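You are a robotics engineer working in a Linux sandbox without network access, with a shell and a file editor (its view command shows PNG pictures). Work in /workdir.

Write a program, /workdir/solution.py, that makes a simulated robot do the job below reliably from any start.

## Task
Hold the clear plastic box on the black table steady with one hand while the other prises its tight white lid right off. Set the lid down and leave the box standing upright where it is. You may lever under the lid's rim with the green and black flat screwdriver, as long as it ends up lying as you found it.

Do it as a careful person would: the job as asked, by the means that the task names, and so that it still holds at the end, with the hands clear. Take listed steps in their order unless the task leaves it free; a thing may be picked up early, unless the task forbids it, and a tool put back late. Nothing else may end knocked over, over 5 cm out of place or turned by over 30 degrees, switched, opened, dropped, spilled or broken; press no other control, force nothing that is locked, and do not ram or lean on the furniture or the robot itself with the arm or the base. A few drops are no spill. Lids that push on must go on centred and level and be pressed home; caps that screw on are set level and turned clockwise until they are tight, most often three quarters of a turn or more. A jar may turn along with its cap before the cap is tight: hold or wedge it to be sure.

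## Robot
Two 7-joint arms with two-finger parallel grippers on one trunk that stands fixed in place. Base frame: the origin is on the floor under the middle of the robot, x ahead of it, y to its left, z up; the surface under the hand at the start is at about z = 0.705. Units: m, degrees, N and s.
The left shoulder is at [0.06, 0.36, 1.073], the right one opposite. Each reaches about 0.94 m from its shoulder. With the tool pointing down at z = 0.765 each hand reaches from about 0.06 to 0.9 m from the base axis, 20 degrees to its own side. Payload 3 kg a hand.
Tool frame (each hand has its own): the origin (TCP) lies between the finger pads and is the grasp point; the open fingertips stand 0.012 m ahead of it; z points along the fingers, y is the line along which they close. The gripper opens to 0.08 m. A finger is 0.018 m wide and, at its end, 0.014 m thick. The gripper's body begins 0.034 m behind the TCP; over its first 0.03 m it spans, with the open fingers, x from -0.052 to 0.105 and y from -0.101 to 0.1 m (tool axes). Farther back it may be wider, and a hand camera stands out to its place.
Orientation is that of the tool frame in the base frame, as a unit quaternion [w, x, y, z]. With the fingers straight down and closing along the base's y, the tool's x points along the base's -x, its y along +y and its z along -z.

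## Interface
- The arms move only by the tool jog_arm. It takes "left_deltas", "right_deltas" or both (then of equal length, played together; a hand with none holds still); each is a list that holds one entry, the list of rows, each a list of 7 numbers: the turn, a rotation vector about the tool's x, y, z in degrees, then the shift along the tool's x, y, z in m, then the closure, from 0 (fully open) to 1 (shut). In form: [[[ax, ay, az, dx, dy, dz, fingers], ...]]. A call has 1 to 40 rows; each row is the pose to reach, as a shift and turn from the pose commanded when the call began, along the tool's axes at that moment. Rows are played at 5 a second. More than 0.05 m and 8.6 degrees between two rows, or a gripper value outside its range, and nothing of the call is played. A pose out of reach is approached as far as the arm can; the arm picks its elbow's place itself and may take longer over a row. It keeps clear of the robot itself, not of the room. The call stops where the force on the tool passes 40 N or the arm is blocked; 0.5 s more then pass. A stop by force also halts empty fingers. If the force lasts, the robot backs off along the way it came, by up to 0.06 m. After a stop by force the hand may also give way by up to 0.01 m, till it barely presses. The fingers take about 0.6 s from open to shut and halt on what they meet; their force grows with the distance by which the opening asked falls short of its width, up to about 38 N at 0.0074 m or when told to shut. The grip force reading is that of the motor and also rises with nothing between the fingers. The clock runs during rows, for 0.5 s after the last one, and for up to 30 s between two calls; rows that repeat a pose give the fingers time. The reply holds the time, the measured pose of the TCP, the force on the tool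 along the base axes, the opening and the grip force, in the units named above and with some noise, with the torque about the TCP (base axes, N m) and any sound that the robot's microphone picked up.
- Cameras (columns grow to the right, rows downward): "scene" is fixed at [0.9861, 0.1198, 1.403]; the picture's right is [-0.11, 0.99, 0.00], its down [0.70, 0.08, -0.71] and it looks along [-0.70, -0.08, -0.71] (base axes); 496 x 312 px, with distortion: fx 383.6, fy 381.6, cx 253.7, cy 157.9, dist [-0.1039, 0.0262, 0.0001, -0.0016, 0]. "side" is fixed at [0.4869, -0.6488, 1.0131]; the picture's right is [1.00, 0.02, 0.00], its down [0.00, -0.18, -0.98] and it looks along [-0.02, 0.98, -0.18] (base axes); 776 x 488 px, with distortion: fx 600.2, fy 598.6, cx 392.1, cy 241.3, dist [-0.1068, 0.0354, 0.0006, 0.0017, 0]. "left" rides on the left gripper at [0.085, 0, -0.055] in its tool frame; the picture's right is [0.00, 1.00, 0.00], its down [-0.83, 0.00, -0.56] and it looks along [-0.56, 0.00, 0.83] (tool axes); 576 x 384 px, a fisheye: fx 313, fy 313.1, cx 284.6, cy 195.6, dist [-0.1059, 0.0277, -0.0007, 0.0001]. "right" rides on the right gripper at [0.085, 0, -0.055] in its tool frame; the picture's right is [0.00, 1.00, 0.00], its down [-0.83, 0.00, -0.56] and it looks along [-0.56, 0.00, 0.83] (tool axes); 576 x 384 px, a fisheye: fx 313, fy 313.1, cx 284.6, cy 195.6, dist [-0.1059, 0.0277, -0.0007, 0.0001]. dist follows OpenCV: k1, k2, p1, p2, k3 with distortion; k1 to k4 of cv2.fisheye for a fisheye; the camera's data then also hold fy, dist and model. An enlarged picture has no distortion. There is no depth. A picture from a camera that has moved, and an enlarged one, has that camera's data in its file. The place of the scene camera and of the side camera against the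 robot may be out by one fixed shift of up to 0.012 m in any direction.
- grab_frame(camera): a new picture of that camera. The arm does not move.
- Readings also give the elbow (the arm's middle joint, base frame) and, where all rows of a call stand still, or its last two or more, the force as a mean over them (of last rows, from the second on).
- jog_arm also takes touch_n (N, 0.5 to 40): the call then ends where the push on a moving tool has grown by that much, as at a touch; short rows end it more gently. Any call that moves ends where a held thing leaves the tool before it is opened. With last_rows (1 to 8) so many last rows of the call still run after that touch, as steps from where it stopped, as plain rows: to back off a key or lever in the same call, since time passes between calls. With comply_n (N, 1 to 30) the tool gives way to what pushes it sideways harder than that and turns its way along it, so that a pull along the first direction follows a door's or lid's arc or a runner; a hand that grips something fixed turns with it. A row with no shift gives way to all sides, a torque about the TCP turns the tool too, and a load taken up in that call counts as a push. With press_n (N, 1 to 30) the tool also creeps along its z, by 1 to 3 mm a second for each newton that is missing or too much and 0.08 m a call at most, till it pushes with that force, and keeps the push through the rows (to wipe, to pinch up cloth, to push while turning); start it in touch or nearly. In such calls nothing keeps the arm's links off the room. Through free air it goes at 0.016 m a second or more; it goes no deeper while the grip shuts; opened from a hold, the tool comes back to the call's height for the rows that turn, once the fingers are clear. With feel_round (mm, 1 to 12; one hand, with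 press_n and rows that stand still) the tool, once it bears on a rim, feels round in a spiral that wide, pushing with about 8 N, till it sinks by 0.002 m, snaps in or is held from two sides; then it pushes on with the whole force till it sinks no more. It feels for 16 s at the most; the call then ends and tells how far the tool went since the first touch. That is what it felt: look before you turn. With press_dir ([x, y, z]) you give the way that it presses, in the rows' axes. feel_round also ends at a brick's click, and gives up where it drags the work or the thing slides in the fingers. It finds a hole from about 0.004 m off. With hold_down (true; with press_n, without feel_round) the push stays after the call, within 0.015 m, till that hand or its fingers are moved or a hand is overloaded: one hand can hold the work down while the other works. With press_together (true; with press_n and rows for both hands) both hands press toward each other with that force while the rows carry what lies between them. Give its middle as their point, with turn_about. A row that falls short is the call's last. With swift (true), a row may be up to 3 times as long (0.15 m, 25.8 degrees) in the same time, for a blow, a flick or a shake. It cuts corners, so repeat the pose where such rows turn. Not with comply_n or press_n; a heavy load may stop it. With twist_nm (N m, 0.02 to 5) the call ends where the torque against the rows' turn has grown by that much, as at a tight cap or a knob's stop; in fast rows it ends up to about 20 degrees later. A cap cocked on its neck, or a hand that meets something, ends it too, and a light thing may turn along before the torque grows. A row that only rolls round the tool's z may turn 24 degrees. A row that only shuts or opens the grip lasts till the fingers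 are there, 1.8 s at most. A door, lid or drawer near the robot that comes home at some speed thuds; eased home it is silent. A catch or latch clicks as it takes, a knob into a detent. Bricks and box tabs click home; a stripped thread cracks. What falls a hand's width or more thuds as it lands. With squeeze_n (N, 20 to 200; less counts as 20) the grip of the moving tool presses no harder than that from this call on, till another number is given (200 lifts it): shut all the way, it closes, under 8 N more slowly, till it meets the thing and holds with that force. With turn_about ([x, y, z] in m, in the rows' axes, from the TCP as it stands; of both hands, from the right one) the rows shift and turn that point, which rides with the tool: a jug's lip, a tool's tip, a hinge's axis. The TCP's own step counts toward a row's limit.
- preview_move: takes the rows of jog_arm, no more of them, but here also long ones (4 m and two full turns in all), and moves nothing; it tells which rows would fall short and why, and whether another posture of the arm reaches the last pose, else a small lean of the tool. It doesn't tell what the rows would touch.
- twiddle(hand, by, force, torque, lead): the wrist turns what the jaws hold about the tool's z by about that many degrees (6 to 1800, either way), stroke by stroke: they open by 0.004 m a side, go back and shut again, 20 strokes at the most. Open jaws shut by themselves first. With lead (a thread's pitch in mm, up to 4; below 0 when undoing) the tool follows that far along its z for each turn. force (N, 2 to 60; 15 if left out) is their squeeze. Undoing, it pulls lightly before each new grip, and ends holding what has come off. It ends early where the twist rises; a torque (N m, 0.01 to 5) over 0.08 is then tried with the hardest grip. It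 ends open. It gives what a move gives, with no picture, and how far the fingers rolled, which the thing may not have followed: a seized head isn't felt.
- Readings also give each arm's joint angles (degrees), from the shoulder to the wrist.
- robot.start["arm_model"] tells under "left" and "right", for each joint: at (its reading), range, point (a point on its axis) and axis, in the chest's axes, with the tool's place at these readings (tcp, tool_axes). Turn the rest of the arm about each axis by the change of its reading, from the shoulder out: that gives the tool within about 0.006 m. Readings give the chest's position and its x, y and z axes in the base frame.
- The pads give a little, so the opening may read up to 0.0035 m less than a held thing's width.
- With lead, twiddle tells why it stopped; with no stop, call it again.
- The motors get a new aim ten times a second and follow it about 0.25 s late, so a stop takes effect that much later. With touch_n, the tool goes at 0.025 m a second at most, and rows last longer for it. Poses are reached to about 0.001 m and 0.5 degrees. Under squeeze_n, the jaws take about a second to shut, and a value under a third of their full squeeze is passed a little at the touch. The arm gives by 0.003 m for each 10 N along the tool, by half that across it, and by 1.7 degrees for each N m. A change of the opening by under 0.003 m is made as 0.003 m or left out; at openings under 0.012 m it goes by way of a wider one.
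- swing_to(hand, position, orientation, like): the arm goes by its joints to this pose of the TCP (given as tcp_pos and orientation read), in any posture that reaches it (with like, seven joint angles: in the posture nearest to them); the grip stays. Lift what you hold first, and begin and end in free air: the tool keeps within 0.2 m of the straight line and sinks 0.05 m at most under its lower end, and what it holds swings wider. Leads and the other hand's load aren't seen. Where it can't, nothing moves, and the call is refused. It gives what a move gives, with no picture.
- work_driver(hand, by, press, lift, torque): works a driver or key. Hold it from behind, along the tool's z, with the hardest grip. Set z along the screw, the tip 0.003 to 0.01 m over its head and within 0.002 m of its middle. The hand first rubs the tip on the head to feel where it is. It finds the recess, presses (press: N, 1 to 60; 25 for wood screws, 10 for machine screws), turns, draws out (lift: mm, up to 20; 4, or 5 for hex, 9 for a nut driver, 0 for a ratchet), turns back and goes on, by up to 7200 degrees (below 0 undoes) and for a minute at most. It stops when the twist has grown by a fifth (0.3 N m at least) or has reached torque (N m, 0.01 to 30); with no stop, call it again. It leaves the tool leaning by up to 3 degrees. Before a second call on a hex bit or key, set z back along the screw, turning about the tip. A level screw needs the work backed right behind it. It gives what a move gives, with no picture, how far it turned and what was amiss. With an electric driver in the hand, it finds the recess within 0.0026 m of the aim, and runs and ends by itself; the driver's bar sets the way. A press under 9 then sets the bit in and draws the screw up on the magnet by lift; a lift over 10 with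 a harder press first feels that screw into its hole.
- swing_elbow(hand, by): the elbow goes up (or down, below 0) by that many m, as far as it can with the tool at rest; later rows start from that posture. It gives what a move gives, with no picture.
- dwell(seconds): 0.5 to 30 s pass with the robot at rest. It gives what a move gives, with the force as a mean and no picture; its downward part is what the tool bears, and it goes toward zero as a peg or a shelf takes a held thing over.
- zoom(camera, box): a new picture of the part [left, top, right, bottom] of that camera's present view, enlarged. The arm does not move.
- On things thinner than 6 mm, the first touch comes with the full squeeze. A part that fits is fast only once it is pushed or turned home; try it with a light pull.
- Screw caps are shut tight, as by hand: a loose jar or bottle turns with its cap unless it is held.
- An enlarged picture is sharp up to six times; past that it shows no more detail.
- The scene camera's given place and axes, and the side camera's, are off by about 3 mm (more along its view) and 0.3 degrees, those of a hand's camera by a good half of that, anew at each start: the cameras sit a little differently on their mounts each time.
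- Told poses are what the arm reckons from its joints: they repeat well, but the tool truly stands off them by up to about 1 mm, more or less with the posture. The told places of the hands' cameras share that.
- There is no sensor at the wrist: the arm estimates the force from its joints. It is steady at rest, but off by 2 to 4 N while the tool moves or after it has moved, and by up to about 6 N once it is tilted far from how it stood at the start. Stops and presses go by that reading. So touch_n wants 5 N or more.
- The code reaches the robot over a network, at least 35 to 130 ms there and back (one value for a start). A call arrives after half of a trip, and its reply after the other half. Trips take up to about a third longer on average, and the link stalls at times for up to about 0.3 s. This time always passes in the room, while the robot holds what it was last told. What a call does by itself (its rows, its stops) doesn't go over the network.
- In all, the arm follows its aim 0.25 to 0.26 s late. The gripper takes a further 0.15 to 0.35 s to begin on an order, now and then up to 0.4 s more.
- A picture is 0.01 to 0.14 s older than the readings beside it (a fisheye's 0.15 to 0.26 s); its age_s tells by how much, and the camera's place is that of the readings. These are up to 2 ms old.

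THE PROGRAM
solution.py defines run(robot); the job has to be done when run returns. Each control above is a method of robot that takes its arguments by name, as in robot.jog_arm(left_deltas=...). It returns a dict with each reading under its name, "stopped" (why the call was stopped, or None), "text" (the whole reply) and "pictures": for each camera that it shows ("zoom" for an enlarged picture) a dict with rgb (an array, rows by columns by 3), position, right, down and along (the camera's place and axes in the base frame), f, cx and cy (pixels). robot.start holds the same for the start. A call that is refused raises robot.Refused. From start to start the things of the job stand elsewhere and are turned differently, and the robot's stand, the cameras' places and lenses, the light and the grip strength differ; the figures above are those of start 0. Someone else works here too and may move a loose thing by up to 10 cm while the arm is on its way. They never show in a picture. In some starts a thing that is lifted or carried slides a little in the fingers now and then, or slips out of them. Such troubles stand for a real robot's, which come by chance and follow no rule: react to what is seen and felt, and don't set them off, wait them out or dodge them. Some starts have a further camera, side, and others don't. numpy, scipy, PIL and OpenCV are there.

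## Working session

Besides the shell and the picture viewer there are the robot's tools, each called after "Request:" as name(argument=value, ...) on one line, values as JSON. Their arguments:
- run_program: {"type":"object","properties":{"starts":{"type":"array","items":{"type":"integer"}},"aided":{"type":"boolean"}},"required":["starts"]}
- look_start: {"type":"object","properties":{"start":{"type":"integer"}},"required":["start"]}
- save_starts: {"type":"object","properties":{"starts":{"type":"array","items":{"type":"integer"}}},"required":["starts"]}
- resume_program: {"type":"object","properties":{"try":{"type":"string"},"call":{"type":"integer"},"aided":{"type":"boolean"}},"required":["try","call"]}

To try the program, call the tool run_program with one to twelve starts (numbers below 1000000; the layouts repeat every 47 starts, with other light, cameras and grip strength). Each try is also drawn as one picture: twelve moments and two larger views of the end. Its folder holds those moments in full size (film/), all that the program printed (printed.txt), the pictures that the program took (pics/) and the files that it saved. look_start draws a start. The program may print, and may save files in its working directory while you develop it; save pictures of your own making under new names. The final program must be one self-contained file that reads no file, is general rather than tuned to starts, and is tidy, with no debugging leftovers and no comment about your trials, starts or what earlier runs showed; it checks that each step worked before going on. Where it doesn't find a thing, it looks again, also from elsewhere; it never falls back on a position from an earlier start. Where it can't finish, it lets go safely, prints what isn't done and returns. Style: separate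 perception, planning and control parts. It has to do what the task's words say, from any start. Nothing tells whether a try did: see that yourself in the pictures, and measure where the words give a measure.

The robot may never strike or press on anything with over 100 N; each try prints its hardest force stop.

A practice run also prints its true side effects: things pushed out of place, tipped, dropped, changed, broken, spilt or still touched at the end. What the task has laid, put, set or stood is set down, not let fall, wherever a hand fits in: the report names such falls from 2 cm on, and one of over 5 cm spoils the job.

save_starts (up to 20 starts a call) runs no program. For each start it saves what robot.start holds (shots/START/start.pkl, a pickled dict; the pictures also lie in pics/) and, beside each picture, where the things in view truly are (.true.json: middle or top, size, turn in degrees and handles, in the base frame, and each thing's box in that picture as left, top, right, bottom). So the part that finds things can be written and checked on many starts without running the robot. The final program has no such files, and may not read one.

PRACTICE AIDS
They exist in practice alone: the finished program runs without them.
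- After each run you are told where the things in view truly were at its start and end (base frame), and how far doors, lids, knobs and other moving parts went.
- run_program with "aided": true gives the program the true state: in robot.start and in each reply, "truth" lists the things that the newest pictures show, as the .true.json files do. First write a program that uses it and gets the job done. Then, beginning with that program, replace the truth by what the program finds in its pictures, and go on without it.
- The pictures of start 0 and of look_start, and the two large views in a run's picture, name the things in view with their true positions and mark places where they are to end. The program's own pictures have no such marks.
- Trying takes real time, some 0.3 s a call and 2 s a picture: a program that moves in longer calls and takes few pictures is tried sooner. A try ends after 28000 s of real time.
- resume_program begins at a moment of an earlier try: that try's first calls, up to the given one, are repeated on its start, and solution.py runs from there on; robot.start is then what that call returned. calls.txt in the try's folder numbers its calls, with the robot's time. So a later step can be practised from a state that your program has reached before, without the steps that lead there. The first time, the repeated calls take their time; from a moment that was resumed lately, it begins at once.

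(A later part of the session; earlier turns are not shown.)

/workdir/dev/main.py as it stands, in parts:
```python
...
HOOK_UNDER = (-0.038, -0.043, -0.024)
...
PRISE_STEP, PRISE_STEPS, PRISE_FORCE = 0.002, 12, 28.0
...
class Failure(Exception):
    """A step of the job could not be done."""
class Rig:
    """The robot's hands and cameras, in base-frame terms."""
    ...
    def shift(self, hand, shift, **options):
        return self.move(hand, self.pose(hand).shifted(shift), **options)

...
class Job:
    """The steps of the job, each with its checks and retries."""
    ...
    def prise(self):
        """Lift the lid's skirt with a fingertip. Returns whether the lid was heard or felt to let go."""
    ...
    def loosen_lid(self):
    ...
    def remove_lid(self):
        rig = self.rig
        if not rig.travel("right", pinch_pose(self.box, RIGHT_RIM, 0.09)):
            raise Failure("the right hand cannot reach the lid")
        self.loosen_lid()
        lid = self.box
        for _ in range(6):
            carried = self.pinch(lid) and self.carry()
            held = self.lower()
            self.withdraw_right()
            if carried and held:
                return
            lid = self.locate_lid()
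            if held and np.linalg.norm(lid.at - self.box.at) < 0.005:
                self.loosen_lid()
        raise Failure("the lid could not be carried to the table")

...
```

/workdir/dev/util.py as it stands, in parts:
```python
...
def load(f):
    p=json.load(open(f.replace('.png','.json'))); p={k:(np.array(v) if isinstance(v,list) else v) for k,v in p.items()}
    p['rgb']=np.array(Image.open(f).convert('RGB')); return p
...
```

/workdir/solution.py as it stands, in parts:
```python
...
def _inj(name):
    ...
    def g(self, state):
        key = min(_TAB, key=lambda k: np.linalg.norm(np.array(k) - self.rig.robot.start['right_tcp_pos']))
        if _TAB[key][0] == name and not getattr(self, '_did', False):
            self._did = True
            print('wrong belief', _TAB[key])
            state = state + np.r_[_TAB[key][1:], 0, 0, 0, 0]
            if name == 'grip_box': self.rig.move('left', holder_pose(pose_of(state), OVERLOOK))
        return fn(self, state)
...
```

Request:
run_program(starts=[3,5,6,8,10,11], aided=true)

```text
start 3: the program ran to its end; ended at 63 s after 37 calls; force stops 0; side effects: none; picture: runs/018_start3/film.png
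truly, at the start (base frame, m): lidded parts box middle [0.63, 0.064, 0.735], turned -180.0 degrees; flat screwdriver middle [0.6, 0.35, 0.72], turned 90.0 degrees; left brass pad middle [0.751, 0.324, 0.749], slid to 0.0 (shut 0.0, open 0.0); right brass pad middle [0.751, 0.28, 0.749], slid to 0.0 (shut 0.0, open 0.0); tester dial middle [0.751, 0.418, 0.757], turned to 0.0 degrees (shut 0.0, open 80.0); tester relay base middle [0.785, 0.366, 0.76], slid to 0.0 (shut 0.0, open 0.0); test button middle [0.791, 0.321, 0.752], slid to -0.0 (shut 0.0, open 0.003); lid middle [0.63, 0.064, 0.764], turned -180.0 degrees; nine volt battery middle [0.821, 0.416, 0.773], turned 90.0 degrees; relay tester middle [0.785, 0.354, 0.726], turned 90.0 degrees; battery holder middle [0.821, 0.416, 0.753], slid to 0.0 (shut 0.0, open 0.0); plug-in relay middle [0.746, 0.514, 0.718], turned 98.0 degrees; plug-in relay middle [0.783, 0.516, 0.718], turned 99.0 degrees; plug-in relay middle [0.885, -0.183, 0.767], turned 90.0 degrees; long clear terminal cover middle [0.867, -0.305, 0.75], turned 90.0 degrees
truly, at the end (base frame, m): lidded parts box middle [0.631, 0.065, 0.735], turned 180.0 degrees; lid middle [0.642, -0.075, 0.723], turned 180.0 degrees; board wire middle [0.883, -0.131, 0.77], turned 90.0 degrees; eighth rear base first low rear screw middle [0.854, -0.105, 0.733], turned to 0.0 degrees (shut 0.0, open 1440.0); eighth rear base second low rear screw middle [0.854, -0.098, 0.733], turned to 0.0 degrees (shut 0.0, open 1440.0); eighth rear base third low rear screw middle [0.854, -0.091, 0.733], turned to 0.0 degrees (shut 0.0, open 1440.0); seventh rear base third low rear screw middle [0.854, -0.149, 0.733], turned to 0.0 degrees (shut 0.0, open 1440.0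); eighth rear base first high rear screw middle [0.865, -0.109, 0.743], turned to 0.0 degrees (shut 0.0, open 1440.0); eighth rear base second high rear screw middle [0.865, -0.102, 0.743], turned to 0.0 degrees (shut 0.0, open 1440.0); seventh rear base second low rear screw middle [0.854, -0.156, 0.733], turned to 0.0 degrees (shut 0.0, open 1440.0); eighth rear base third high rear screw middle [0.865, -0.095, 0.743], turned to 0.0 degrees (shut 0.0, open 1440.0); short clear terminal cover middle [0.871, -0.127, 0.75], turned 90.0 degrees; seventh rear base fourth high rear screw middle [0.865, -0.146, 0.743], turned to 0.0 degrees (shut 0.0, open 1440.0); eighth rear base fourth high rear screw middle [0.865, -0.088, 0.743], turned to 0.0 degrees (shut 0.0, open 1440.0); seventh rear base first low rear screw middle [0.854, -0.163, 0.733], turned to 0.0 degrees (shut 0.0, open 1440.0); seventh rear base third high rear screw middle [0.865, -0.153, 0.743], turned to 0.0 degrees (shut 0.0, open 1440.0)
truly, parts that move: left brass pad slides from 0 (shut) to 0 (open) mm: 0 at the start, 0 to 0 on the way, 0 at the end; right brass pad slides from 0 (shut) to 0 (open) mm: 0 at the start, 0 to 0 on the way, 0 at the end; tester dial turns from 0 (shut) to 80 (open) degrees: 0 at the start, 0 to 0 on the way, 0 at the end; tester relay base slides from 0 (shut) to 0 (open) mm: 0 at the start, 0 to 0 on the way, 0 at the end; test button slides from 0 (shut) to 3 (open) mm: -0 at the start, -0 to -0 on the way, -0 at the end; battery holder slides from 0 (shut) to 0 (open) mm: 0 at the start, 0 to 0 on the way, 0 at the end; black wire length turns from 0 (shut) to 110 (open) degrees: 0 at the start, 0 to 0 on the way, 0 at the end; blue wire length turns from 0 (shut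) to 110 (open) degrees: 0 at the start, 0 to 0 on the way, 0 at the end
wrong belief ('overlook', 0.1, 0)
Done: the lid lies on the table and the box stands open in its place.
overlook, grip_box, prise:pop, prise, pinch, carry, lower

start 5: the program ran to its end; ended at 64 s after 37 calls; force stops 0; side effects: none; picture: runs/018_start5/film.png
truly, at the start (base frame, m): lidded parts box middle [0.553, 0.15, 0.735], turned -180.0 degrees; right brass pad middle [0.674, 0.366, 0.749], slid to 0.0 (shut 0.0, open 0.0); left brass pad middle [0.674, 0.41, 0.749], slid to 0.0 (shut 0.0, open 0.0); flat screwdriver middle [0.6, 0.4, 0.72], turned 90.0 degrees; tester relay base middle [0.708, 0.452, 0.76], slid to 0.0 (shut 0.0, open 0.0); tester dial middle [0.674, 0.504, 0.757], turned to 0.0 degrees (shut 0.0, open 80.0); test button middle [0.714, 0.407, 0.752], slid to -0.0 (shut 0.0, open 0.003); lid middle [0.553, 0.15, 0.764], turned -180.0 degrees; nine volt battery middle [0.744, 0.502, 0.773], turned 90.0 degrees; relay tester middle [0.708, 0.44, 0.726], turned 90.0 degrees; plug-in relay middle [0.885, -0.133, 0.767], turned 90.0 degrees; battery holder middle [0.744, 0.502, 0.753], slid to 0.0 (shut 0.0, open 0.0); long clear terminal cover middle [0.867, -0.255, 0.75], turned 90.0 degrees; blue wire length middle [0.902, -0.171, 0.767], turned to -0.0 degrees (shut 0.0, open 110.0); board wire middle [0.906, -0.209, 0.766], turned 90.0 degrees; plug-in relay middle [0.885, -0.321, 0.767], turned 90.0 degrees
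truly, at the end (base frame, m): lidded parts box middle [0.554, 0.151, 0.735], turned 179.0 degrees; lid middle [0.564, 0.012, 0.723], turned -180.0 degrees; flat screwdriver middle [0.6, 0.4, 0.72], turned 90.0 degrees; short clear terminal cover middle [0.871, -0.077, 0.75], turned 90.0 degrees; board wire middle [0.883, -0.081, 0.77], turned 90.0 degrees; right brass pad middle [0.674, 0.366, 0.749], slid to 0.0 (shut 0.0, open 0.0); yellow wire length middle [0.895, -0.054, 0.767], turned to 0.0 degrees (shut 0.0, open 110.0); plug-in relay middle [0.885, -0.133, 0.767], turned 90.0 degrees; eighth rear relay base middle [0.885, -0.048, 0.738], slid to -0.0 (shut 0.0, open 0.0); seventh rear relay base middle [0.885, -0.106, 0.738], slid to -0.0 (shut 0.0, open 0.0); sixth rear relay base middle [0.885, -0.133, 0.739], slid to 0.0 (shut 0.0, open 0.0); fifth rear relay base middle [0.885, -0.159, 0.738], slid to -0.0 (shut 0.0, open 0.0); left brass pad middle [0.674, 0.41, 0.749], slid to 0.0 (shut 0.0, open 0.0); blue wire length middle [0.902, -0.171, 0.767], turned to -0.0 degrees (shut 0.0, open 110.0); black wire length middle [0.881, 0.099, 0.709], turned to 0.0 degrees (shut 0.0, open 110.0); fourth rear relay base middle [0.885, -0.189, 0.738], slid to -0.0 (shut 0.0, open 0.0)
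truly, parts that move: right brass pad slides from 0 (shut) to 0 (open) mm: 0 at the start, 0 to 0 on the way, 0 at the end; left brass pad slides from 0 (shut) to 0 (open) mm: 0 at the start, 0 to 0 on the way, 0 at the end; tester relay base slides from 0 (shut) to 0 (open) mm: 0 at the start, 0 to 0 on the way, 0 at the end; tester dial turns from 0 (shut) to 80 (open) degrees: 0 at the start, 0 to 0 on the way, 0 at the end; test button slides from 0 (shut) to 3 (open) mm: -0 at the start, -0 to -0 on the way, -0 at the end; battery holder slides from 0 (shut) to 0 (open) mm: 0 at the start, 0 to 0 on the way, 0 at the end; blue wire length turns from 0 (shut) to 110 (open) degrees: -0 at the start, -0 to -0 on the way, -0 at the end; fourth rear relay base slides from 0 (shut) to 0 (open) mm: -0 at the start, -0 to -0 on the way, -0 at the end
wrong belief ('overlook', -0.03, 0.1)
Done: the lid lies on the table and the box stands open in its place.
overlook, grip_box, prise:pop, prise, pinch, carry, lower

start 6: the program ran to its end; ended at 70 s after 43 calls; force stops 0; side effects: none; picture: runs/018_start6/film.png
truly, at the start (base frame, m): lidded parts box middle [0.58, 0.071, 0.735], turned -180.0 degrees; lid middle [0.58, 0.071, 0.764], turned -180.0 degrees; right brass pad middle [0.701, 0.287, 0.749], slid to 0.0 (shut 0.0, open 0.0); left brass pad middle [0.701, 0.331, 0.749], slid to 0.0 (shut 0.0, open 0.0); flat screwdriver middle [0.55, 0.35, 0.72], turned 90.0 degrees; test button middle [0.741, 0.328, 0.752], slid to -0.0 (shut 0.0, open 0.003); tester relay base middle [0.735, 0.373, 0.76], slid to 0.0 (shut 0.0, open 0.0); plug-in relay middle [0.835, -0.183, 0.767], turned 90.0 degrees; board wire middle [0.833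, -0.131, 0.77], turned 90.0 degrees; short clear terminal cover middle [0.821, -0.127, 0.75], turned 90.0 degrees; yellow wire length middle [0.851, -0.162, 0.771], turned to -0.0 degrees (shut 0.0, open 110.0); blue wire length middle [0.853, -0.221, 0.767], turned to -0.0 degrees (shut 0.0, open 110.0); yellow wire length middle [0.845, -0.104, 0.767], turned to 0.0 degrees (shut 0.0, open 110.0); relay tester middle [0.735, 0.361, 0.726], turned 90.0 degrees; tester dial middle [0.701, 0.425, 0.757], turned to 0.0 degrees (shut 0.0, open 80.0); black wire length middle [0.855, -0.216, 0.761], turned to -0.0 degrees (shut 0.0, open 110.0)
truly, at the end (base frame, m): lidded parts box middle [0.58, 0.072, 0.735], turned 180.0 degrees; lid middle [0.592, -0.068, 0.723], turned -180.0 degrees; eighth rear base first low rear screw middle [0.804, -0.105, 0.733], turned to 0.0 degrees (shut 0.0, open 1440.0); eighth rear base second low rear screw middle [0.804, -0.098, 0.733], turned to 0.0 degrees (shut 0.0, open 1440.0); board wire middle [0.833, -0.131, 0.77], turned 90.0 degrees; eighth rear base third low rear screw middle [0.804, -0.091, 0.733], turned to 0.0 degrees (shut 0.0, open 1440.0); eighth rear base first high rear screw middle [0.815, -0.109, 0.743], turned to 0.0 degrees (shut 0.0, open 1440.0); eighth rear base second high rear screw middle [0.815, -0.102, 0.743], turned to 0.0 degrees (shut 0.0, open 1440.0); eighth rear base third high rear screw middle [0.815, -0.095, 0.743], turned to 0.0 degrees (shut 0.0, open 1440.0); seventh rear base third low rear screw middle [0.804, -0.149, 0.733], turned to 0.0 degrees (shut 0.0, open 1440.0); eighth rear base fourth high rear screw middle [0.815, -0.088, 0.743], turned to 0.0 degrees (shut 0.0, open 1440.0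); short clear terminal cover middle [0.821, -0.127, 0.75], turned 90.0 degrees; seventh rear base second low rear screw middle [0.804, -0.156, 0.733], turned to 0.0 degrees (shut 0.0, open 1440.0); seventh rear base fourth high rear screw middle [0.815, -0.146, 0.743], turned to 0.0 degrees (shut 0.0, open 1440.0); seventh rear base first low rear screw middle [0.804, -0.163, 0.733], turned to 0.0 degrees (shut 0.0, open 1440.0); seventh rear base third high rear screw middle [0.815, -0.153, 0.743], turned to 0.0 degrees (shut 0.0, open 1440.0)
truly, parts that move: right brass pad slides from 0 (shut) to 0 (open) mm: 0 at the start, 0 to 0 on the way, 0 at the end; left brass pad slides from 0 (shut) to 0 (open) mm: 0 at the start, 0 to 0 on the way, 0 at the end; test button slides from 0 (shut) to 3 (open) mm: -0 at the start, -0 to -0 on the way, -0 at the end; tester relay base slides from 0 (shut) to 0 (open) mm: 0 at the start, 0 to 0 on the way, 0 at the end; yellow wire length turns from 0 (shut) to 110 (open) degrees: -0 at the start, -0 to -0 on the way, -0 at the end; blue wire length turns from 0 (shut) to 110 (open) degrees: -0 at the start, -0 to -0 on the way, -0 at the end; yellow wire length turns from 0 (shut) to 110 (open) degrees: 0 at the start, 0 to 0 on the way, 0 at the end; tester dial turns from 0 (shut) to 80 (open) degrees: 0 at the start, 0 to 0 on the way, 0 at the end
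wrong belief ('grip_box', 0.08, 0)
Done: the lid lies on the table and the box stands open in its place.
overlook, grip_box=False, overlook, grip_box, prise:pop, prise, pinch, carry, lower

start 8: the program ran to its end; ended at 76 s after 45 calls; force stops 0; side effects: none; picture: runs/018_start8/film.png
truly, at the start (base frame, m): lidded parts box middle [0.539, 0.15, 0.735], turned -180.0 degrees; right brass pad middle [0.66, 0.366, 0.749], slid to 0.0 (shut 0.0, open 0.0); flat screwdriver middle [0.6, 0.4, 0.72], turned 90.0 degrees; lid middle [0.539, 0.15, 0.764], turned -180.0 degrees; left brass pad middle [0.66, 0.41, 0.749], slid to 0.0 (shut 0.0, open 0.0); test button middle [0.7, 0.407, 0.752], slid to -0.0 (shut 0.0, open 0.003); tester relay base middle [0.694, 0.452, 0.76], slid to 0.0 (shut 0.0, open 0.0); tester dial middle [0.66, 0.504, 0.757], turned to 0.0 degrees (shut 0.0, open 80.0); relay tester middle [0.694, 0.44, 0.726], turned 90.0 degrees; nine volt battery middle [0.73, 0.502, 0.773], turned 90.0 degrees; battery holder middle [0.73, 0.502, 0.753], slid to 0.0 (shut 0.0, open 0.0); plug-in relay middle [0.655, 0.6, 0.718], turned 98.0 degrees; plug-in relay middle [0.885, -0.133, 0.767], turned 90.0 degrees; yellow wire length middle [0.895, -0.054, 0.767], turned to 0.0 degrees (shut 0.0, open 110.0); seventh rear relay base middle [0.885, -0.106, 0.738], slid to -0.0 (shut 0.0, open 0.0); plug-in relay middle [0.692, 0.602, 0.718], turned 99.0 degrees
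truly, at the end (base frame, m): lidded parts box middle [0.54, 0.151, 0.735], turned 180.0 degrees; lid middle [0.551, 0.012, 0.723], turned -180.0 degrees; flat screwdriver middle [0.6, 0.4, 0.72], turned 90.0 degrees; right brass pad middle [0.66, 0.366, 0.749], slid to 0.0 (shut 0.0, open 0.0); board wire middle [0.883, -0.081, 0.77], turned 90.0 degrees; yellow wire length middle [0.895, -0.054, 0.767], turned to 0.0 degrees (shut 0.0, open 110.0); plug-in relay middle [0.885, -0.133, 0.767], turned 90.0 degrees; eighth rear relay base middle [0.885, -0.048, 0.738], slid to -0.0 (shut 0.0, open 0.0); seventh rear relay base middle [0.885, -0.106, 0.738], slid to -0.0 (shut 0.0, open 0.0); left brass pad middle [0.66, 0.41, 0.749], slid to 0.0 (shut 0.0, open 0.0); sixth rear relay base middle [0.885, -0.133, 0.739], slid to 0.0 (shut 0.0, open 0.0); black wire length middle [0.854, 0.122, 0.707], turned to 0.0 degrees (shut 0.0, open 110.0); fifth rear relay base middle [0.885, -0.159, 0.738], slid to -0.0 (shut 0.0, open 0.0); blue wire length middle [0.902, -0.171, 0.767], turned to -0.0 degrees (shut 0.0, open 110.0); black wire length middle [0.881, 0.099, 0.709], turned to 0.0 degrees (shut 0.0, open 110.0); fourth rear relay base middle [0.885, -0.189, 0.738], slid to -0.0 (shut 0.0, open 0.0)
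truly, parts that move: right brass pad slides from 0 (shut) to 0 (open) mm: 0 at the start, 0 to 0 on the way, 0 at the end; left brass pad slides from 0 (shut) to 0 (open) mm: 0 at the start, 0 to 0 on the way, 0 at the end; test button slides from 0 (shut) to 3 (open) mm: -0 at the start, -0 to -0 on the way, -0 at the end; tester relay base slides from 0 (shut) to 0 (open) mm: 0 at the start, 0 to 0 on the way, 0 at the end; tester dial turns from 0 (shut) to 80 (open) degrees: 0 at the start, 0 to 0 on the way, 0 at the end; battery holder slides from 0 (shut) to 0 (open) mm: 0 at the start, 0 to 0 on the way, 0 at the end; yellow wire length turns from 0 (shut) to 110 (open) degrees: 0 at the start, 0 to 0 on the way, 0 at the end; seventh rear relay base slides from 0 (shut) to 0 (open) mm: -0 at the start, -0 to -0 on the way, -0 at the end
wrong belief ('grip_box', -0.1, 0)
Done: the lid lies on the table and the box stands open in its place.
overlook, grip_box=False, overlook, grip_box, prise:pop, prise, pinch, carry, lower

start 10: the program ran to its end; ended at 70 s after 42 calls; force stops 0; side effects: none; picture: runs/018_start10/film.png
truly, at the start (base frame, m): lidded parts box middle [0.68, 0.06, 0.735], turned -180.0 degrees; flat screwdriver middle [0.65, 0.35, 0.72], turned 90.0 degrees; left brass pad middle [0.801, 0.32, 0.749], slid to 0.0 (shut 0.0, open 0.0); right brass pad middle [0.801, 0.276, 0.749], slid to 0.0 (shut 0.0, open 0.0); tester dial middle [0.801, 0.414, 0.757], turned to 0.0 degrees (shut 0.0, open 80.0); tester relay base middle [0.835, 0.362, 0.76], slid to 0.0 (shut 0.0, open 0.0); test button middle [0.841, 0.317, 0.752], slid to -0.0 (shut 0.0, open 0.003); long clear terminal cover middle [0.917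, -0.305, 0.75], turned 90.0 degrees; lid middle [0.68, 0.06, 0.764], turned -180.0 degrees; plug-in relay middle [0.935, -0.183, 0.767], turned 90.0 degrees; relay tester middle [0.835, 0.35, 0.726], turned 90.0 degrees; nine volt battery middle [0.871, 0.412, 0.773], turned 90.0 degrees; plug-in relay middle [0.935, -0.371, 0.767], turned 90.0 degrees; blue wire length middle [0.953, -0.221, 0.767], turned to -0.0 degrees (shut 0.0, open 110.0); fourth rear relay base middle [0.935, -0.239, 0.738], slid to -0.0 (shut 0.0, open 0.0); board wire middle [0.933, -0.131, 0.77], turned 90.0 degrees
truly, at the end (base frame, m): lidded parts box middle [0.693, 0.06, 0.735], turned 179.0 degrees; lid middle [0.704, -0.081, 0.723], turned 180.0 degrees; board wire middle [0.933, -0.131, 0.77], turned 90.0 degrees; eighth rear base first low rear screw middle [0.904, -0.105, 0.733], turned to 0.0 degrees (shut 0.0, open 1440.0); eighth rear base second low rear screw middle [0.904, -0.098, 0.733], turned to 0.0 degrees (shut 0.0, open 1440.0); seventh rear base third low rear screw middle [0.904, -0.149, 0.733], turned to 0.0 degrees (shut 0.0, open 1440.0); eighth rear base third low rear screw middle [0.904, -0.091, 0.733], turned to 0.0 degrees (shut 0.0, open 1440.0); eighth rear base first high rear screw middle [0.915, -0.109, 0.743], turned to 0.0 degrees (shut 0.0, open 1440.0); seventh rear base second low rear screw middle [0.904, -0.156, 0.733], turned to 0.0 degrees (shut 0.0, open 1440.0); short clear terminal cover middle [0.921, -0.127, 0.75], turned 90.0 degrees; eighth rear base second high rear screw middle [0.915, -0.102, 0.743], turned to 0.0 degrees (shut 0.0, open 1440.0); seventh rear base fourth high rear screw middle [0.915, -0.146, 0.743], turned to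 0.0 degrees (shut 0.0, open 1440.0); seventh rear base first low rear screw middle [0.904, -0.163, 0.733], turned to 0.0 degrees (shut 0.0, open 1440.0); eighth rear base third high rear screw middle [0.915, -0.095, 0.743], turned to 0.0 degrees (shut 0.0, open 1440.0); seventh rear base third high rear screw middle [0.915, -0.153, 0.743], turned to 0.0 degrees (shut 0.0, open 1440.0); eighth rear base fourth high rear screw middle [0.915, -0.088, 0.743], turned to 0.0 degrees (shut 0.0, open 1440.0)
truly, parts that move: left brass pad slides from 0 (shut) to 0 (open) mm: 0 at the start, 0 to 0 on the way, 0 at the end; right brass pad slides from 0 (shut) to 0 (open) mm: 0 at the start, 0 to 0 on the way, 0 at the end; tester dial turns from 0 (shut) to 80 (open) degrees: 0 at the start, 0 to 0 on the way, 0 at the end; tester relay base slides from 0 (shut) to 0 (open) mm: 0 at the start, 0 to 0 on the way, 0 at the end; test button slides from 0 (shut) to 3 (open) mm: -0 at the start, -0 to -0 on the way, -0 at the end; blue wire length turns from 0 (shut) to 110 (open) degrees: -0 at the start, -0 to -0 on the way, -0 at the end; fourth rear relay base slides from 0 (shut) to 0 (open) mm: -0 at the start, -0 to -0 on the way, -0 at the end; fifth rear relay base slides from 0 (shut) to 0 (open) mm: -0 at the start, -0 to -0 on the way, -0 at the end
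wrong belief ('grip_box', 0.035, -0.04)
Done: the lid lies on the table and the box stands open in its place.
overlook, grip_box=False, overlook, grip_box, prise:pop, prise, pinch, carry, lower

start 11: the program ran to its end; ended at 72 s after 42 calls; force stops 0; side effects: none; picture: runs/018_start11/film.png
truly, at the start (base frame, m): lidded parts box middle [0.68, 0.067, 0.735], turned 180.0 degrees; lid middle [0.68, 0.067, 0.764], turned 180.0 degrees; flat screwdriver middle [0.65, 0.4, 0.72], turned 90.0 degrees; right brass pad middle [0.801, 0.283, 0.749], slid to 0.0 (shut 0.0, open 0.0); left brass pad middle [0.801, 0.327, 0.749], slid to 0.0 (shut 0.0, open 0.0); test button middle [0.841, 0.324, 0.752], slid to -0.0 (shut 0.0, open 0.003); tester relay base middle [0.835, 0.369, 0.76], slid to 0.0 (shut 0.0, open 0.0); tester dial middle [0.801, 0.421, 0.757], turned to 0.0 degrees (shut 0.0, open 80.0); relay tester middle [0.835, 0.357, 0.726], turned 90.0 degrees; nine volt battery middle [0.871, 0.419, 0.773], turned 90.0 degrees; battery holder middle [0.871, 0.419, 0.753], slid to 0.0 (shut 0.0, open 0.0); black wire length middle [0.904, 0.122, 0.707], turned to 0.0 degrees (shut 0.0, open 110.0); blue wire length middle [0.918, 0.16, 0.707], turned to 0.0 degrees (shut 0.0, open 110.0); yellow wire length middle [0.938, 0.201, 0.707], turned to 0.0 degrees (shut 0.0, open 110.0); plug-in relay middle [0.796, 0.517, 0.718], turned 98.0 degrees
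truly, at the end (base frame, m): lidded parts box middle [0.681, 0.067, 0.735], turned 179.0 degrees; lid middle [0.692, -0.074, 0.723], turned 180.0 degrees; seventh rear base first low rear screw middle [0.903, -0.114, 0.733], turned to 0.0 degrees (shut 0.0, open 1440.0); seventh rear base second low rear screw middle [0.903, -0.107, 0.733], turned to 0.0 degrees (shut 0.0, open 1440.0); sixth rear base second low rear screw middle [0.903, -0.129, 0.733], turned to 0.0 degrees (shut 0.0, open 1440.0); seventh rear base third low rear screw middle [0.903, -0.1, 0.733], turned to 0.0 degrees (shut 0.0, open 1440.0); sixth rear base first low rear screw middle [0.903, -0.137, 0.733], turned to 0.0 degrees (shut 0.0, open 1440.0); board wire middle [0.933, -0.081, 0.77], turned 90.0 degrees; seventh rear base first high rear screw middle [0.914, -0.117, 0.743], turned to 0.0 degrees (shut 0.0, open 1440.0); seventh rear base second high rear screw middle [0.914, -0.11, 0.743], turned to 0.0 degrees (shut 0.0, open 1440.0); sixth rear base second high rear screw middle [0.914, -0.129, 0.743], turned to 0.0 degrees (shut 0.0, open 1440.0); seventh rear base third high rear screw middle [0.914, -0.103, 0.743], turned to 0.0 degrees (shut 0.0, open 1440.0); fifth rear base third low rear screw middle [0.903, -0.153, 0.733], turned to 0.0 degrees (shut 0.0, open 1440.0); sixth rear base first high rear screw middle [0.914, -0.137, 0.743], turned to 0.0 degrees (shut 0.0, open 1440.0); seventh rear base fourth high rear screw middle [0.914, -0.096, 0.743], turned to 0.0 degrees (shut 0.0, open 1440.0); fifth rear base second low rear screw middle [0.903, -0.16, 0.733], turned to 0.0 degrees (shut 0.0, open 1440.0)
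truly, parts that move: right brass pad slides from 0 (shut) to 0 (open) mm: 0 at the start, 0 to 0 on the way, 0 at the end; left brass pad slides from 0 (shut) to 0 (open) mm: 0 at the start, 0 to 0 on the way, 0 at the end; test button slides from 0 (shut) to 3 (open) mm: -0 at the start, -0 to -0 on the way, -0 at the end; tester relay base slides from 0 (shut) to 0 (open) mm: 0 at the start, 0 to 0 on the way, 0 at the end; tester dial turns from 0 (shut) to 80 (open) degrees: 0 at the start, 0 to 0 on the way, 0 at the end; battery holder slides from 0 (shut) to 0 (open) mm: 0 at the start, 0 to 0 on the way, 0 at the end; black wire length turns from 0 (shut) to 110 (open) degrees: 0 at the start, 0 to 0 on the way, -0 at the end; blue wire length turns from 0 (shut) to 110 (open) degrees: 0 at the start, 0 to 0 on the way, -0 at the end
wrong belief ('grip_box', 0, 0.07)
Done: the lid lies on the table and the box stands open in its place.
overlook, grip_box=False, overlook, grip_box, prise:pop, prise, pinch, carry, lower
```

```bash
cd /workdir; python - <<'EOF'
s=open('dev/main.py').read()
s=s.replace('''            if held and np.linalg.norm(lid.at - self.box.at) < 0.005:
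                self.loosen_lid()
''','''            if held and np.linalg.norm(lid.at - self.box.at) < 0.006:     # it resisted the lift
                self.prise()
''')
open('dev/main.py','w').write(s)
import pickle
plan={12:'survey',15:'miss',16:'abort',18:'skip'}
tab={}
for k,v in plan.items():
    st=pickle.load(open(f'/workdir/shots/{k}/start.pkl','rb'))
    tab[tuple(round(x,3) for x in st['right_tcp_pos'])]=v
open('/workdir/dev/inject3.py','w').write('''
# ---- development only: faults in the program's own steps
_TAB = %r
_run2 = run
def run(robot):
    global rank_lids
    mode = _TAB[min(_TAB, key=lambda k: np.linalg.norm(np.array(k) - robot.start['right_tcp_pos']))]
    print('mode', mode); n = [0]
    if mode == 'survey':
        rl = rank_lids
        def rank_lids(p):
            n[0] += 1; r = rl(p); print('rank', n[0], [np.round(s[:2], 3).tolist() for s in r])
            return r if n[0] > 3 else []
    if mode == 'miss':
        pr = Job.prise
        def g(self):
            global HOOK_UNDER
            n[0] += 1; HOOK_UNDER = (-0.038, -0.052 if n[0] == 1 else -0.043, -0.024)
            return pr(self)
        Job.prise = g
    if mode == 'abort':
        sh = Rig.shift
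        def g(self, hand, shift, **o):
            if hand == 'right' and abs(shift[2] - PRISE_STEP) < 1e-6:
                n[0] += 1
                if n[0] == 3: raise Failure('injected')
            return sh(self, hand, shift, **o)
        Rig.shift = g
    if mode == 'skip':
        Job.loosen_lid = lambda self: None
    _run2(robot)
''' % tab)
EOF
cat dev/main.py dev/debug.py dev/inject3.py > solution.py; python -c "compile(open('/workdir/solution.py').read(),'s','exec')"
```

```text
(no output)
```

Request:
run_program(starts=[12,15,16,18], aided=true)

```text
start 12: the program ran to its end; ended at 71 s after 51 calls; force stops 0; side effects: none; picture: runs/019_start12/film.png
truly, at the start (base frame, m): lidded parts box middle [0.68, -0.017, 0.735], turned -180.0 degrees; lid middle [0.68, -0.017, 0.764], turned -180.0 degrees; long clear terminal cover middle [0.917, -0.305, 0.75], turned 90.0 degrees; plug-in relay middle [0.935, -0.371, 0.767], turned 90.0 degrees; flat screwdriver middle [0.65, 0.35, 0.72], turned 90.0 degrees; plug-in relay middle [0.935, -0.183, 0.767], turned 90.0 degrees; board wire middle [0.956, -0.259, 0.766], turned 90.0 degrees; blue wire length middle [0.953, -0.221, 0.767], turned to -0.0 degrees (shut 0.0, open 110.0); fourth rear relay base middle [0.935, -0.239, 0.738], slid to -0.0 (shut 0.0, open 0.0); right brass pad middle [0.801, 0.199, 0.749], slid to 0.0 (shut 0.0, open 0.0); fifth rear relay base middle [0.935, -0.209, 0.738], slid to -0.0 (shut 0.0, open 0.0); plug-in relay middle [0.935, -0.418, 0.767], turned 90.0 degrees; board wire middle [0.933, -0.131, 0.77], turned 90.0 degrees; black wire length middle [0.955, -0.216, 0.761], turned to -0.0 degrees (shut 0.0, open 110.0); board wire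 middle [0.959, -0.315, 0.757], turned 90.0 degrees; third rear relay base middle [0.935, -0.371, 0.739], slid to -0.0 (shut 0.0, open 0.0)
truly, at the end (base frame, m): lidded parts box middle [0.681, -0.017, 0.735], turned 180.0 degrees; lid middle [0.691, -0.157, 0.723], turned 180.0 degrees; fifth rear base third low rear screw middle [0.904, -0.202, 0.733], turned to 0.0 degrees (shut 0.0, open 1440.0); fifth rear base second low rear screw middle [0.904, -0.209, 0.733], turned to 0.0 degrees (shut 0.0, open 1440.0); sixth rear base first low rear screw middle [0.904, -0.187, 0.733], turned to 0.0 degrees (shut 0.0, open 1440.0); fifth rear base first low rear screw middle [0.904, -0.216, 0.733], turned to 0.0 degrees (shut 0.0, open 1440.0); sixth rear base second low rear screw middle [0.904, -0.179, 0.733], turned to 0.0 degrees (shut 0.0, open 1440.0); fifth rear base fourth high rear screw middle [0.915, -0.199, 0.743], turned to 0.0 degrees (shut 0.0, open 1440.0); fourth rear base third low rear screw middle [0.904, -0.232, 0.733], turned to 0.0 degrees (shut 0.0, open 1440.0); fifth rear base third high rear screw middle [0.915, -0.206, 0.743], turned to 0.0 degrees (shut 0.0, open 1440.0); sixth rear base first high rear screw middle [0.915, -0.187, 0.743], turned to 0.0 degrees (shut 0.0, open 1440.0); seventh rear base first low rear screw middle [0.904, -0.163, 0.733], turned to 0.0 degrees (shut 0.0, open 1440.0); fifth rear base second high rear screw middle [0.915, -0.213, 0.743], turned to 0.0 degrees (shut 0.0, open 1440.0); sixth rear base second high rear screw middle [0.915, -0.179, 0.743], turned to 0.0 degrees (shut 0.0, open 1440.0); fifth rear base first high rear screw middle [0.915, -0.22, 0.743], turned to 0.0 degrees (shut 0.0, open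 1440.0); fourth rear base second low rear screw middle [0.904, -0.239, 0.733], turned to 0.0 degrees (shut 0.0, open 1440.0)
truly, parts that move: blue wire length turns from 0 (shut) to 110 (open) degrees: -0 at the start, -0 to -0 on the way, -0 at the end; fourth rear relay base slides from 0 (shut) to 0 (open) mm: -0 at the start, -0 to -0 on the way, -0 at the end; right brass pad slides from 0 (shut) to 0 (open) mm: 0 at the start, 0 to 0 on the way, 0 at the end; fifth rear relay base slides from 0 (shut) to 0 (open) mm: -0 at the start, -0 to -0 on the way, -0 at the end; black wire length turns from 0 (shut) to 110 (open) degrees: -0 at the start, -0 to -0 on the way, -0 at the end; third rear relay base slides from 0 (shut) to 0 (open) mm: -0 at the start, -0 to -0 on the way, -0 at the end; yellow wire length turns from 0 (shut) to 110 (open) degrees: -0 at the start, -0 to -0 on the way, -0 at the end; sixth rear relay base slides from 0 (shut) to 0 (open) mm: 0 at the start, 0 to 0 on the way, 0 at the end
mode survey
rank 1 [[0.679, -0.013], [0.795, 0.22], [0.477, -0.193], [0.475, 0.241]]
rank 2 [[0.679, -0.013], [0.95, 0.474], [0.807, 0.228], [0.477, -0.193]]
rank 3 [[0.679, -0.013], [0.951, 0.466], [0.476, -0.193]]
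rank 4 [[0.679, -0.013], [0.477, -0.193]]
Done: the lid lies on the table and the box stands open in its place.
overlook, grip_box, prise:pop, prise, pinch, carry, lower

start 15: the program ran to its end; ended at 87 s after 58 calls; force stops 0; side effects: none; picture: runs/019_start15/film.png
truly, at the start (base frame, m): lidded parts box middle [0.63, 0.056, 0.735], turned -180.0 degrees; flat screwdriver middle [0.6, 0.4, 0.72], turned 90.0 degrees; lid middle [0.63, 0.056, 0.764], turned -180.0 degrees; left brass pad middle [0.751, 0.316, 0.749], slid to 0.0 (shut 0.0, open 0.0); right brass pad middle [0.751, 0.272, 0.749], slid to 0.0 (shut 0.0, open 0.0); tester dial middle [0.751, 0.41, 0.757], turned to 0.0 degrees (shut 0.0, open 80.0); tester relay base middle [0.785, 0.358, 0.76], slid to 0.0 (shut 0.0, open 0.0); test button middle [0.791, 0.313, 0.752], slid to -0.0 (shut 0.0, open 0.003); relay tester middle [0.785, 0.346, 0.726], turned 90.0 degrees; nine volt battery middle [0.821, 0.408, 0.773], turned 90.0 degrees; battery holder middle [0.821, 0.408, 0.753], slid to 0.0 (shut 0.0, open 0.0); plug-in relay middle [0.746, 0.506, 0.718], turned 98.0 degrees; plug-in relay middle [0.885, -0.133, 0.767], turned 90.0 degrees; board wire middle [0.883, -0.081, 0.77], turned 90.0 degrees
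truly, at the end (base frame, m): lidded parts box middle [0.631, 0.057, 0.735], turned 179.0 degrees; lid middle [0.643, -0.084, 0.723], turned 180.0 degrees; sixth rear base second low rear screw middle [0.854, -0.129, 0.733], turned to 0.0 degrees (shut 0.0, open 1440.0); sixth rear base first low rear screw middle [0.854, -0.137, 0.733], turned to 0.0 degrees (shut 0.0, open 1440.0); seventh rear base first low rear screw middle [0.854, -0.113, 0.733], turned to 0.0 degrees (shut 0.0, open 1440.0); seventh rear base second low rear screw middle [0.854, -0.106, 0.733], turned to 0.0 degrees (shut 0.0, open 1440.0); fifth rear base third low rear screw middle [0.854, -0.152, 0.733], turned to 0.0 degrees (shut 0.0, open 1440.0); seventh rear base third low rear screw middle [0.854, -0.099, 0.733], turned to 0.0 degrees (shut 0.0, open 1440.0); sixth rear base second high rear screw middle [0.865, -0.129, 0.743], turned to 0.0 degrees (shut 0.0, open 1440.0); fifth rear base second low rear screw middle [0.854, -0.159, 0.733], turned to 0.0 degrees (shut 0.0, open 1440.0); seventh rear base first high rear screw middle [0.865, -0.117, 0.743], turned to 0.0 degrees (shut 0.0, open 1440.0); sixth rear base first high rear screw middle [0.865, -0.137, 0.743], turned to 0.0 degrees (shut 0.0, open 1440.0); seventh rear base second high rear screw middle [0.865, -0.11, 0.743], turned to 0.0 degrees (shut 0.0, open 1440.0); fifth rear base fourth high rear screw middle [0.865, -0.149, 0.743], turned to 0.0 degrees (shut 0.0, open 1440.0); seventh rear base third high rear screw middle [0.865, -0.103, 0.743], turned to 0.0 degrees (shut 0.0, open 1440.0); fifth rear base first low rear screw middle [0.854, -0.166, 0.733], turned to 0.0 degrees (shut 0.0, open 1440.0)
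truly, parts that move: left brass pad slides from 0 (shut) to 0 (open) mm: 0 at the start, 0 to 0 on the way, 0 at the end; right brass pad slides from 0 (shut) to 0 (open) mm: 0 at the start, 0 to 0 on the way, 0 at the end; tester dial turns from 0 (shut) to 80 (open) degrees: 0 at the start, 0 to 0 on the way, 0 at the end; tester relay base slides from 0 (shut) to 0 (open) mm: 0 at the start, 0 to 0 on the way, 0 at the end; test button slides from 0 (shut) to 3 (open) mm: -0 at the start, -0 to -0 on the way, -0 at the end; battery holder slides from 0 (shut) to 0 (open) mm: 0 at the start, 0 to 0 on the way, 0 at the end; black wire length turns from 0 (shut) to 110 (open) degrees: 0 at the start, 0 to 0 on the way, 0 at the end; blue wire length turns from 0 (shut) to 110 (open) degrees: 0 at the start, 0 to 0 on the way, 0 at the end
mode miss
Done: the lid lies on the table and the box stands open in its place.
overlook, grip_box, prise, prise:pop, prise, pinch, carry, lower

start 16: the program ran to its end; ended at 36 s after 22 calls; force stops 0; side effects: none; picture: runs/019_start16/film.png
truly, at the start (base frame, m): lidded parts box middle [0.63, -0.011, 0.735], turned 180.0 degrees; left brass pad middle [0.751, 0.249, 0.749], slid to 0.0 (shut 0.0, open 0.0); right brass pad middle [0.751, 0.205, 0.749], slid to 0.0 (shut 0.0, open 0.0); tester dial middle [0.751, 0.343, 0.757], turned to 0.0 degrees (shut 0.0, open 80.0); tester relay base middle [0.785, 0.291, 0.76], slid to 0.0 (shut 0.0, open 0.0); flat screwdriver middle [0.6, 0.3, 0.72], turned 90.0 degrees; test button middle [0.791, 0.246, 0.752], slid to -0.0 (shut 0.0, open 0.003); nine volt battery middle [0.821, 0.341, 0.773], turned 90.0 degrees; relay tester middle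 [0.785, 0.279, 0.726], turned 90.0 degrees; battery holder middle [0.821, 0.341, 0.753], slid to 0.0 (shut 0.0, open 0.0); plug-in relay middle [0.746, 0.439, 0.718], turned 98.0 degrees; lid middle [0.63, -0.011, 0.764], turned 180.0 degrees; plug-in relay middle [0.784, 0.441, 0.718], turned 99.0 degrees; plug-in relay middle [0.824, 0.437, 0.718], turned 99.0 degrees; pliers middle [0.907, 0.279, 0.713], turned -98.0 degrees; blue wire length middle [0.843, 0.084, 0.707], turned to 0.0 degrees (shut 0.0, open 110.0)
truly, at the end (base frame, m): lidded parts box middle [0.631, -0.011, 0.735], turned 179.0 degrees; lid middle [0.631, -0.011, 0.764], turned 179.0 degrees; short clear terminal cover middle [0.871, -0.178, 0.75], turned 90.0 degrees; board wire middle [0.883, -0.181, 0.77], turned 90.0 degrees; black wire length middle [0.854, 0.022, 0.707], turned to 0.0 degrees (shut 0.0, open 110.0); flat screwdriver middle [0.6, 0.3, 0.72], turned 90.0 degrees; yellow wire length middle [0.895, -0.154, 0.767], turned to 0.0 degrees (shut 0.0, open 110.0); eighth rear relay base middle [0.885, -0.149, 0.738], slid to -0.0 (shut 0.0, open 0.0); right brass pad middle [0.751, 0.205, 0.749], slid to 0.0 (shut 0.0, open 0.0); board wire middle [0.904, -0.172, 0.761], turned 90.0 degrees; blue wire length middle [0.843, 0.084, 0.707], turned to 0.0 degrees (shut 0.0, open 110.0); black wire length middle [0.881, -0.001, 0.709], turned to 0.0 degrees (shut 0.0, open 110.0); black wire length middle [0.882, 0.005, 0.707], turned to 0.0 degrees (shut 0.0, open 110.0); plug-in relay middle [0.885, -0.233, 0.767], turned 90.0 degrees; blue wire length middle [0.868, 0.06, 0.707], turned to 0.0 degrees (shut 0.0, open 110.0); seventh rear relay base middle [0.885, -0.207, 0.738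], slid to -0.0 (shut 0.0, open 0.0)
truly, parts that move: left brass pad slides from 0 (shut) to 0 (open) mm: 0 at the start, 0 to 0 on the way, 0 at the end; right brass pad slides from 0 (shut) to 0 (open) mm: 0 at the start, 0 to 0 on the way, 0 at the end; tester dial turns from 0 (shut) to 80 (open) degrees: 0 at the start, 0 to 0 on the way, 0 at the end; tester relay base slides from 0 (shut) to 0 (open) mm: 0 at the start, 0 to 0 on the way, 0 at the end; test button slides from 0 (shut) to 3 (open) mm: -0 at the start, -0 to -0 on the way, -0 at the end; battery holder slides from 0 (shut) to 0 (open) mm: 0 at the start, 0 to 0 on the way, 0 at the end; blue wire length turns from 0 (shut) to 110 (open) degrees: 0 at the start, 0 to 0 on the way, 0 at the end; black wire length turns from 0 (shut) to 110 (open) degrees: 0 at the start, 0 to 0 on the way, 0 at the end
mode abort
Not done: injected.
overlook, grip_box, lower=False

start 18: the program ran to its end; ended at 82 s after 49 calls; force stops 0; side effects: none; picture: runs/019_start18/film.png
truly, at the start (base frame, m): lidded parts box middle [0.575, 0.05, 0.735], turned -180.0 degrees; left brass pad middle [0.696, 0.31, 0.749], slid to 0.0 (shut 0.0, open 0.0); right brass pad middle [0.696, 0.266, 0.749], slid to 0.0 (shut 0.0, open 0.0); tester relay base middle [0.73, 0.352, 0.76], slid to 0.0 (shut 0.0, open 0.0); flat screwdriver middle [0.6, 0.3, 0.72], turned 90.0 degrees; test button middle [0.736, 0.307, 0.752], slid to -0.0 (shut 0.0, open 0.003); tester dial middle [0.696, 0.404, 0.757], turned to 0.0 degrees (shut 0.0, open 80.0); nine volt battery middle [0.766, 0.402, 0.773], turned 90.0 degrees; relay tester middle [0.73, 0.34, 0.726], turned 90.0 degrees; battery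 holder middle [0.766, 0.402, 0.753], slid to 0.0 (shut 0.0, open 0.0); lid middle [0.575, 0.05, 0.764], turned -180.0 degrees; plug-in relay middle [0.691, 0.5, 0.718], turned 98.0 degrees; plug-in relay middle [0.728, 0.502, 0.718], turned 99.0 degrees; pliers middle [0.852, 0.34, 0.713], turned -98.0 degrees; long clear terminal cover middle [0.867, -0.355, 0.75], turned 90.0 degrees; plug-in relay middle [0.769, 0.498, 0.718], turned 99.0 degrees
truly, at the end (base frame, m): lidded parts box middle [0.578, 0.05, 0.735], turned 179.0 degrees; lid middle [0.593, -0.089, 0.723], turned -180.0 degrees; flat screwdriver middle [0.6, 0.3, 0.72], turned 90.0 degrees; board wire middle [0.883, -0.181, 0.77], turned 90.0 degrees; short clear terminal cover middle [0.871, -0.177, 0.75], turned 90.0 degrees; yellow wire length middle [0.895, -0.154, 0.767], turned to 0.0 degrees (shut 0.0, open 110.0); plug-in relay middle [0.885, -0.233, 0.767], turned 90.0 degrees; eighth rear relay base middle [0.885, -0.148, 0.738], slid to -0.0 (shut 0.0, open 0.0); board wire middle [0.904, -0.172, 0.761], turned 90.0 degrees; seventh rear relay base middle [0.885, -0.206, 0.738], slid to -0.0 (shut 0.0, open 0.0); black wire length middle [0.903, -0.196, 0.762], turned to -0.0 degrees (shut 0.0, open 110.0); sixth rear relay base middle [0.885, -0.233, 0.739], slid to 0.0 (shut 0.0, open 0.0); right brass pad middle [0.696, 0.266, 0.749], slid to 0.0 (shut 0.0, open 0.0); fifth rear relay base middle [0.885, -0.259, 0.738], slid to -0.0 (shut 0.0, open 0.0); black wire length middle [0.854, 0.022, 0.707], turned to 0.0 degrees (shut 0.0, open 110.0); blue wire length middle [0.903, -0.271, 0.767], turned to -0.0 degrees (shut 0.0, open 110.0)
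truly, parts that move: left brass pad slides from 0 (shut) to 0 (open) mm: 0 at the start, 0 to 0 on the way, 0 at the end; right brass pad slides from 0 (shut) to 0 (open) mm: 0 at the start, 0 to 0 on the way, 0 at the end; tester relay base slides from 0 (shut) to 0 (open) mm: 0 at the start, 0 to 0 on the way, 0 at the end; test button slides from 0 (shut) to 3 (open) mm: -0 at the start, -0 to -0 on the way, -0 at the end; tester dial turns from 0 (shut) to 80 (open) degrees: 0 at the start, 0 to 0 on the way, 0 at the end; battery holder slides from 0 (shut) to 0 (open) mm: 0 at the start, 0 to 0 on the way, 0 at the end; blue wire length turns from 0 (shut) to 110 (open) degrees: -0 at the start, -0 to -0 on the way, -0 at the end; fourth rear relay base slides from 0 (shut) to 0 (open) mm: -0 at the start, -0 to -0 on the way, -0 at the end
mode skip
Done: the lid lies on the table and the box stands open in its place.
overlook, grip_box, pinch, carry=False, lower, locate_lid, prise:pop, prise, pinch, carry, lower
```

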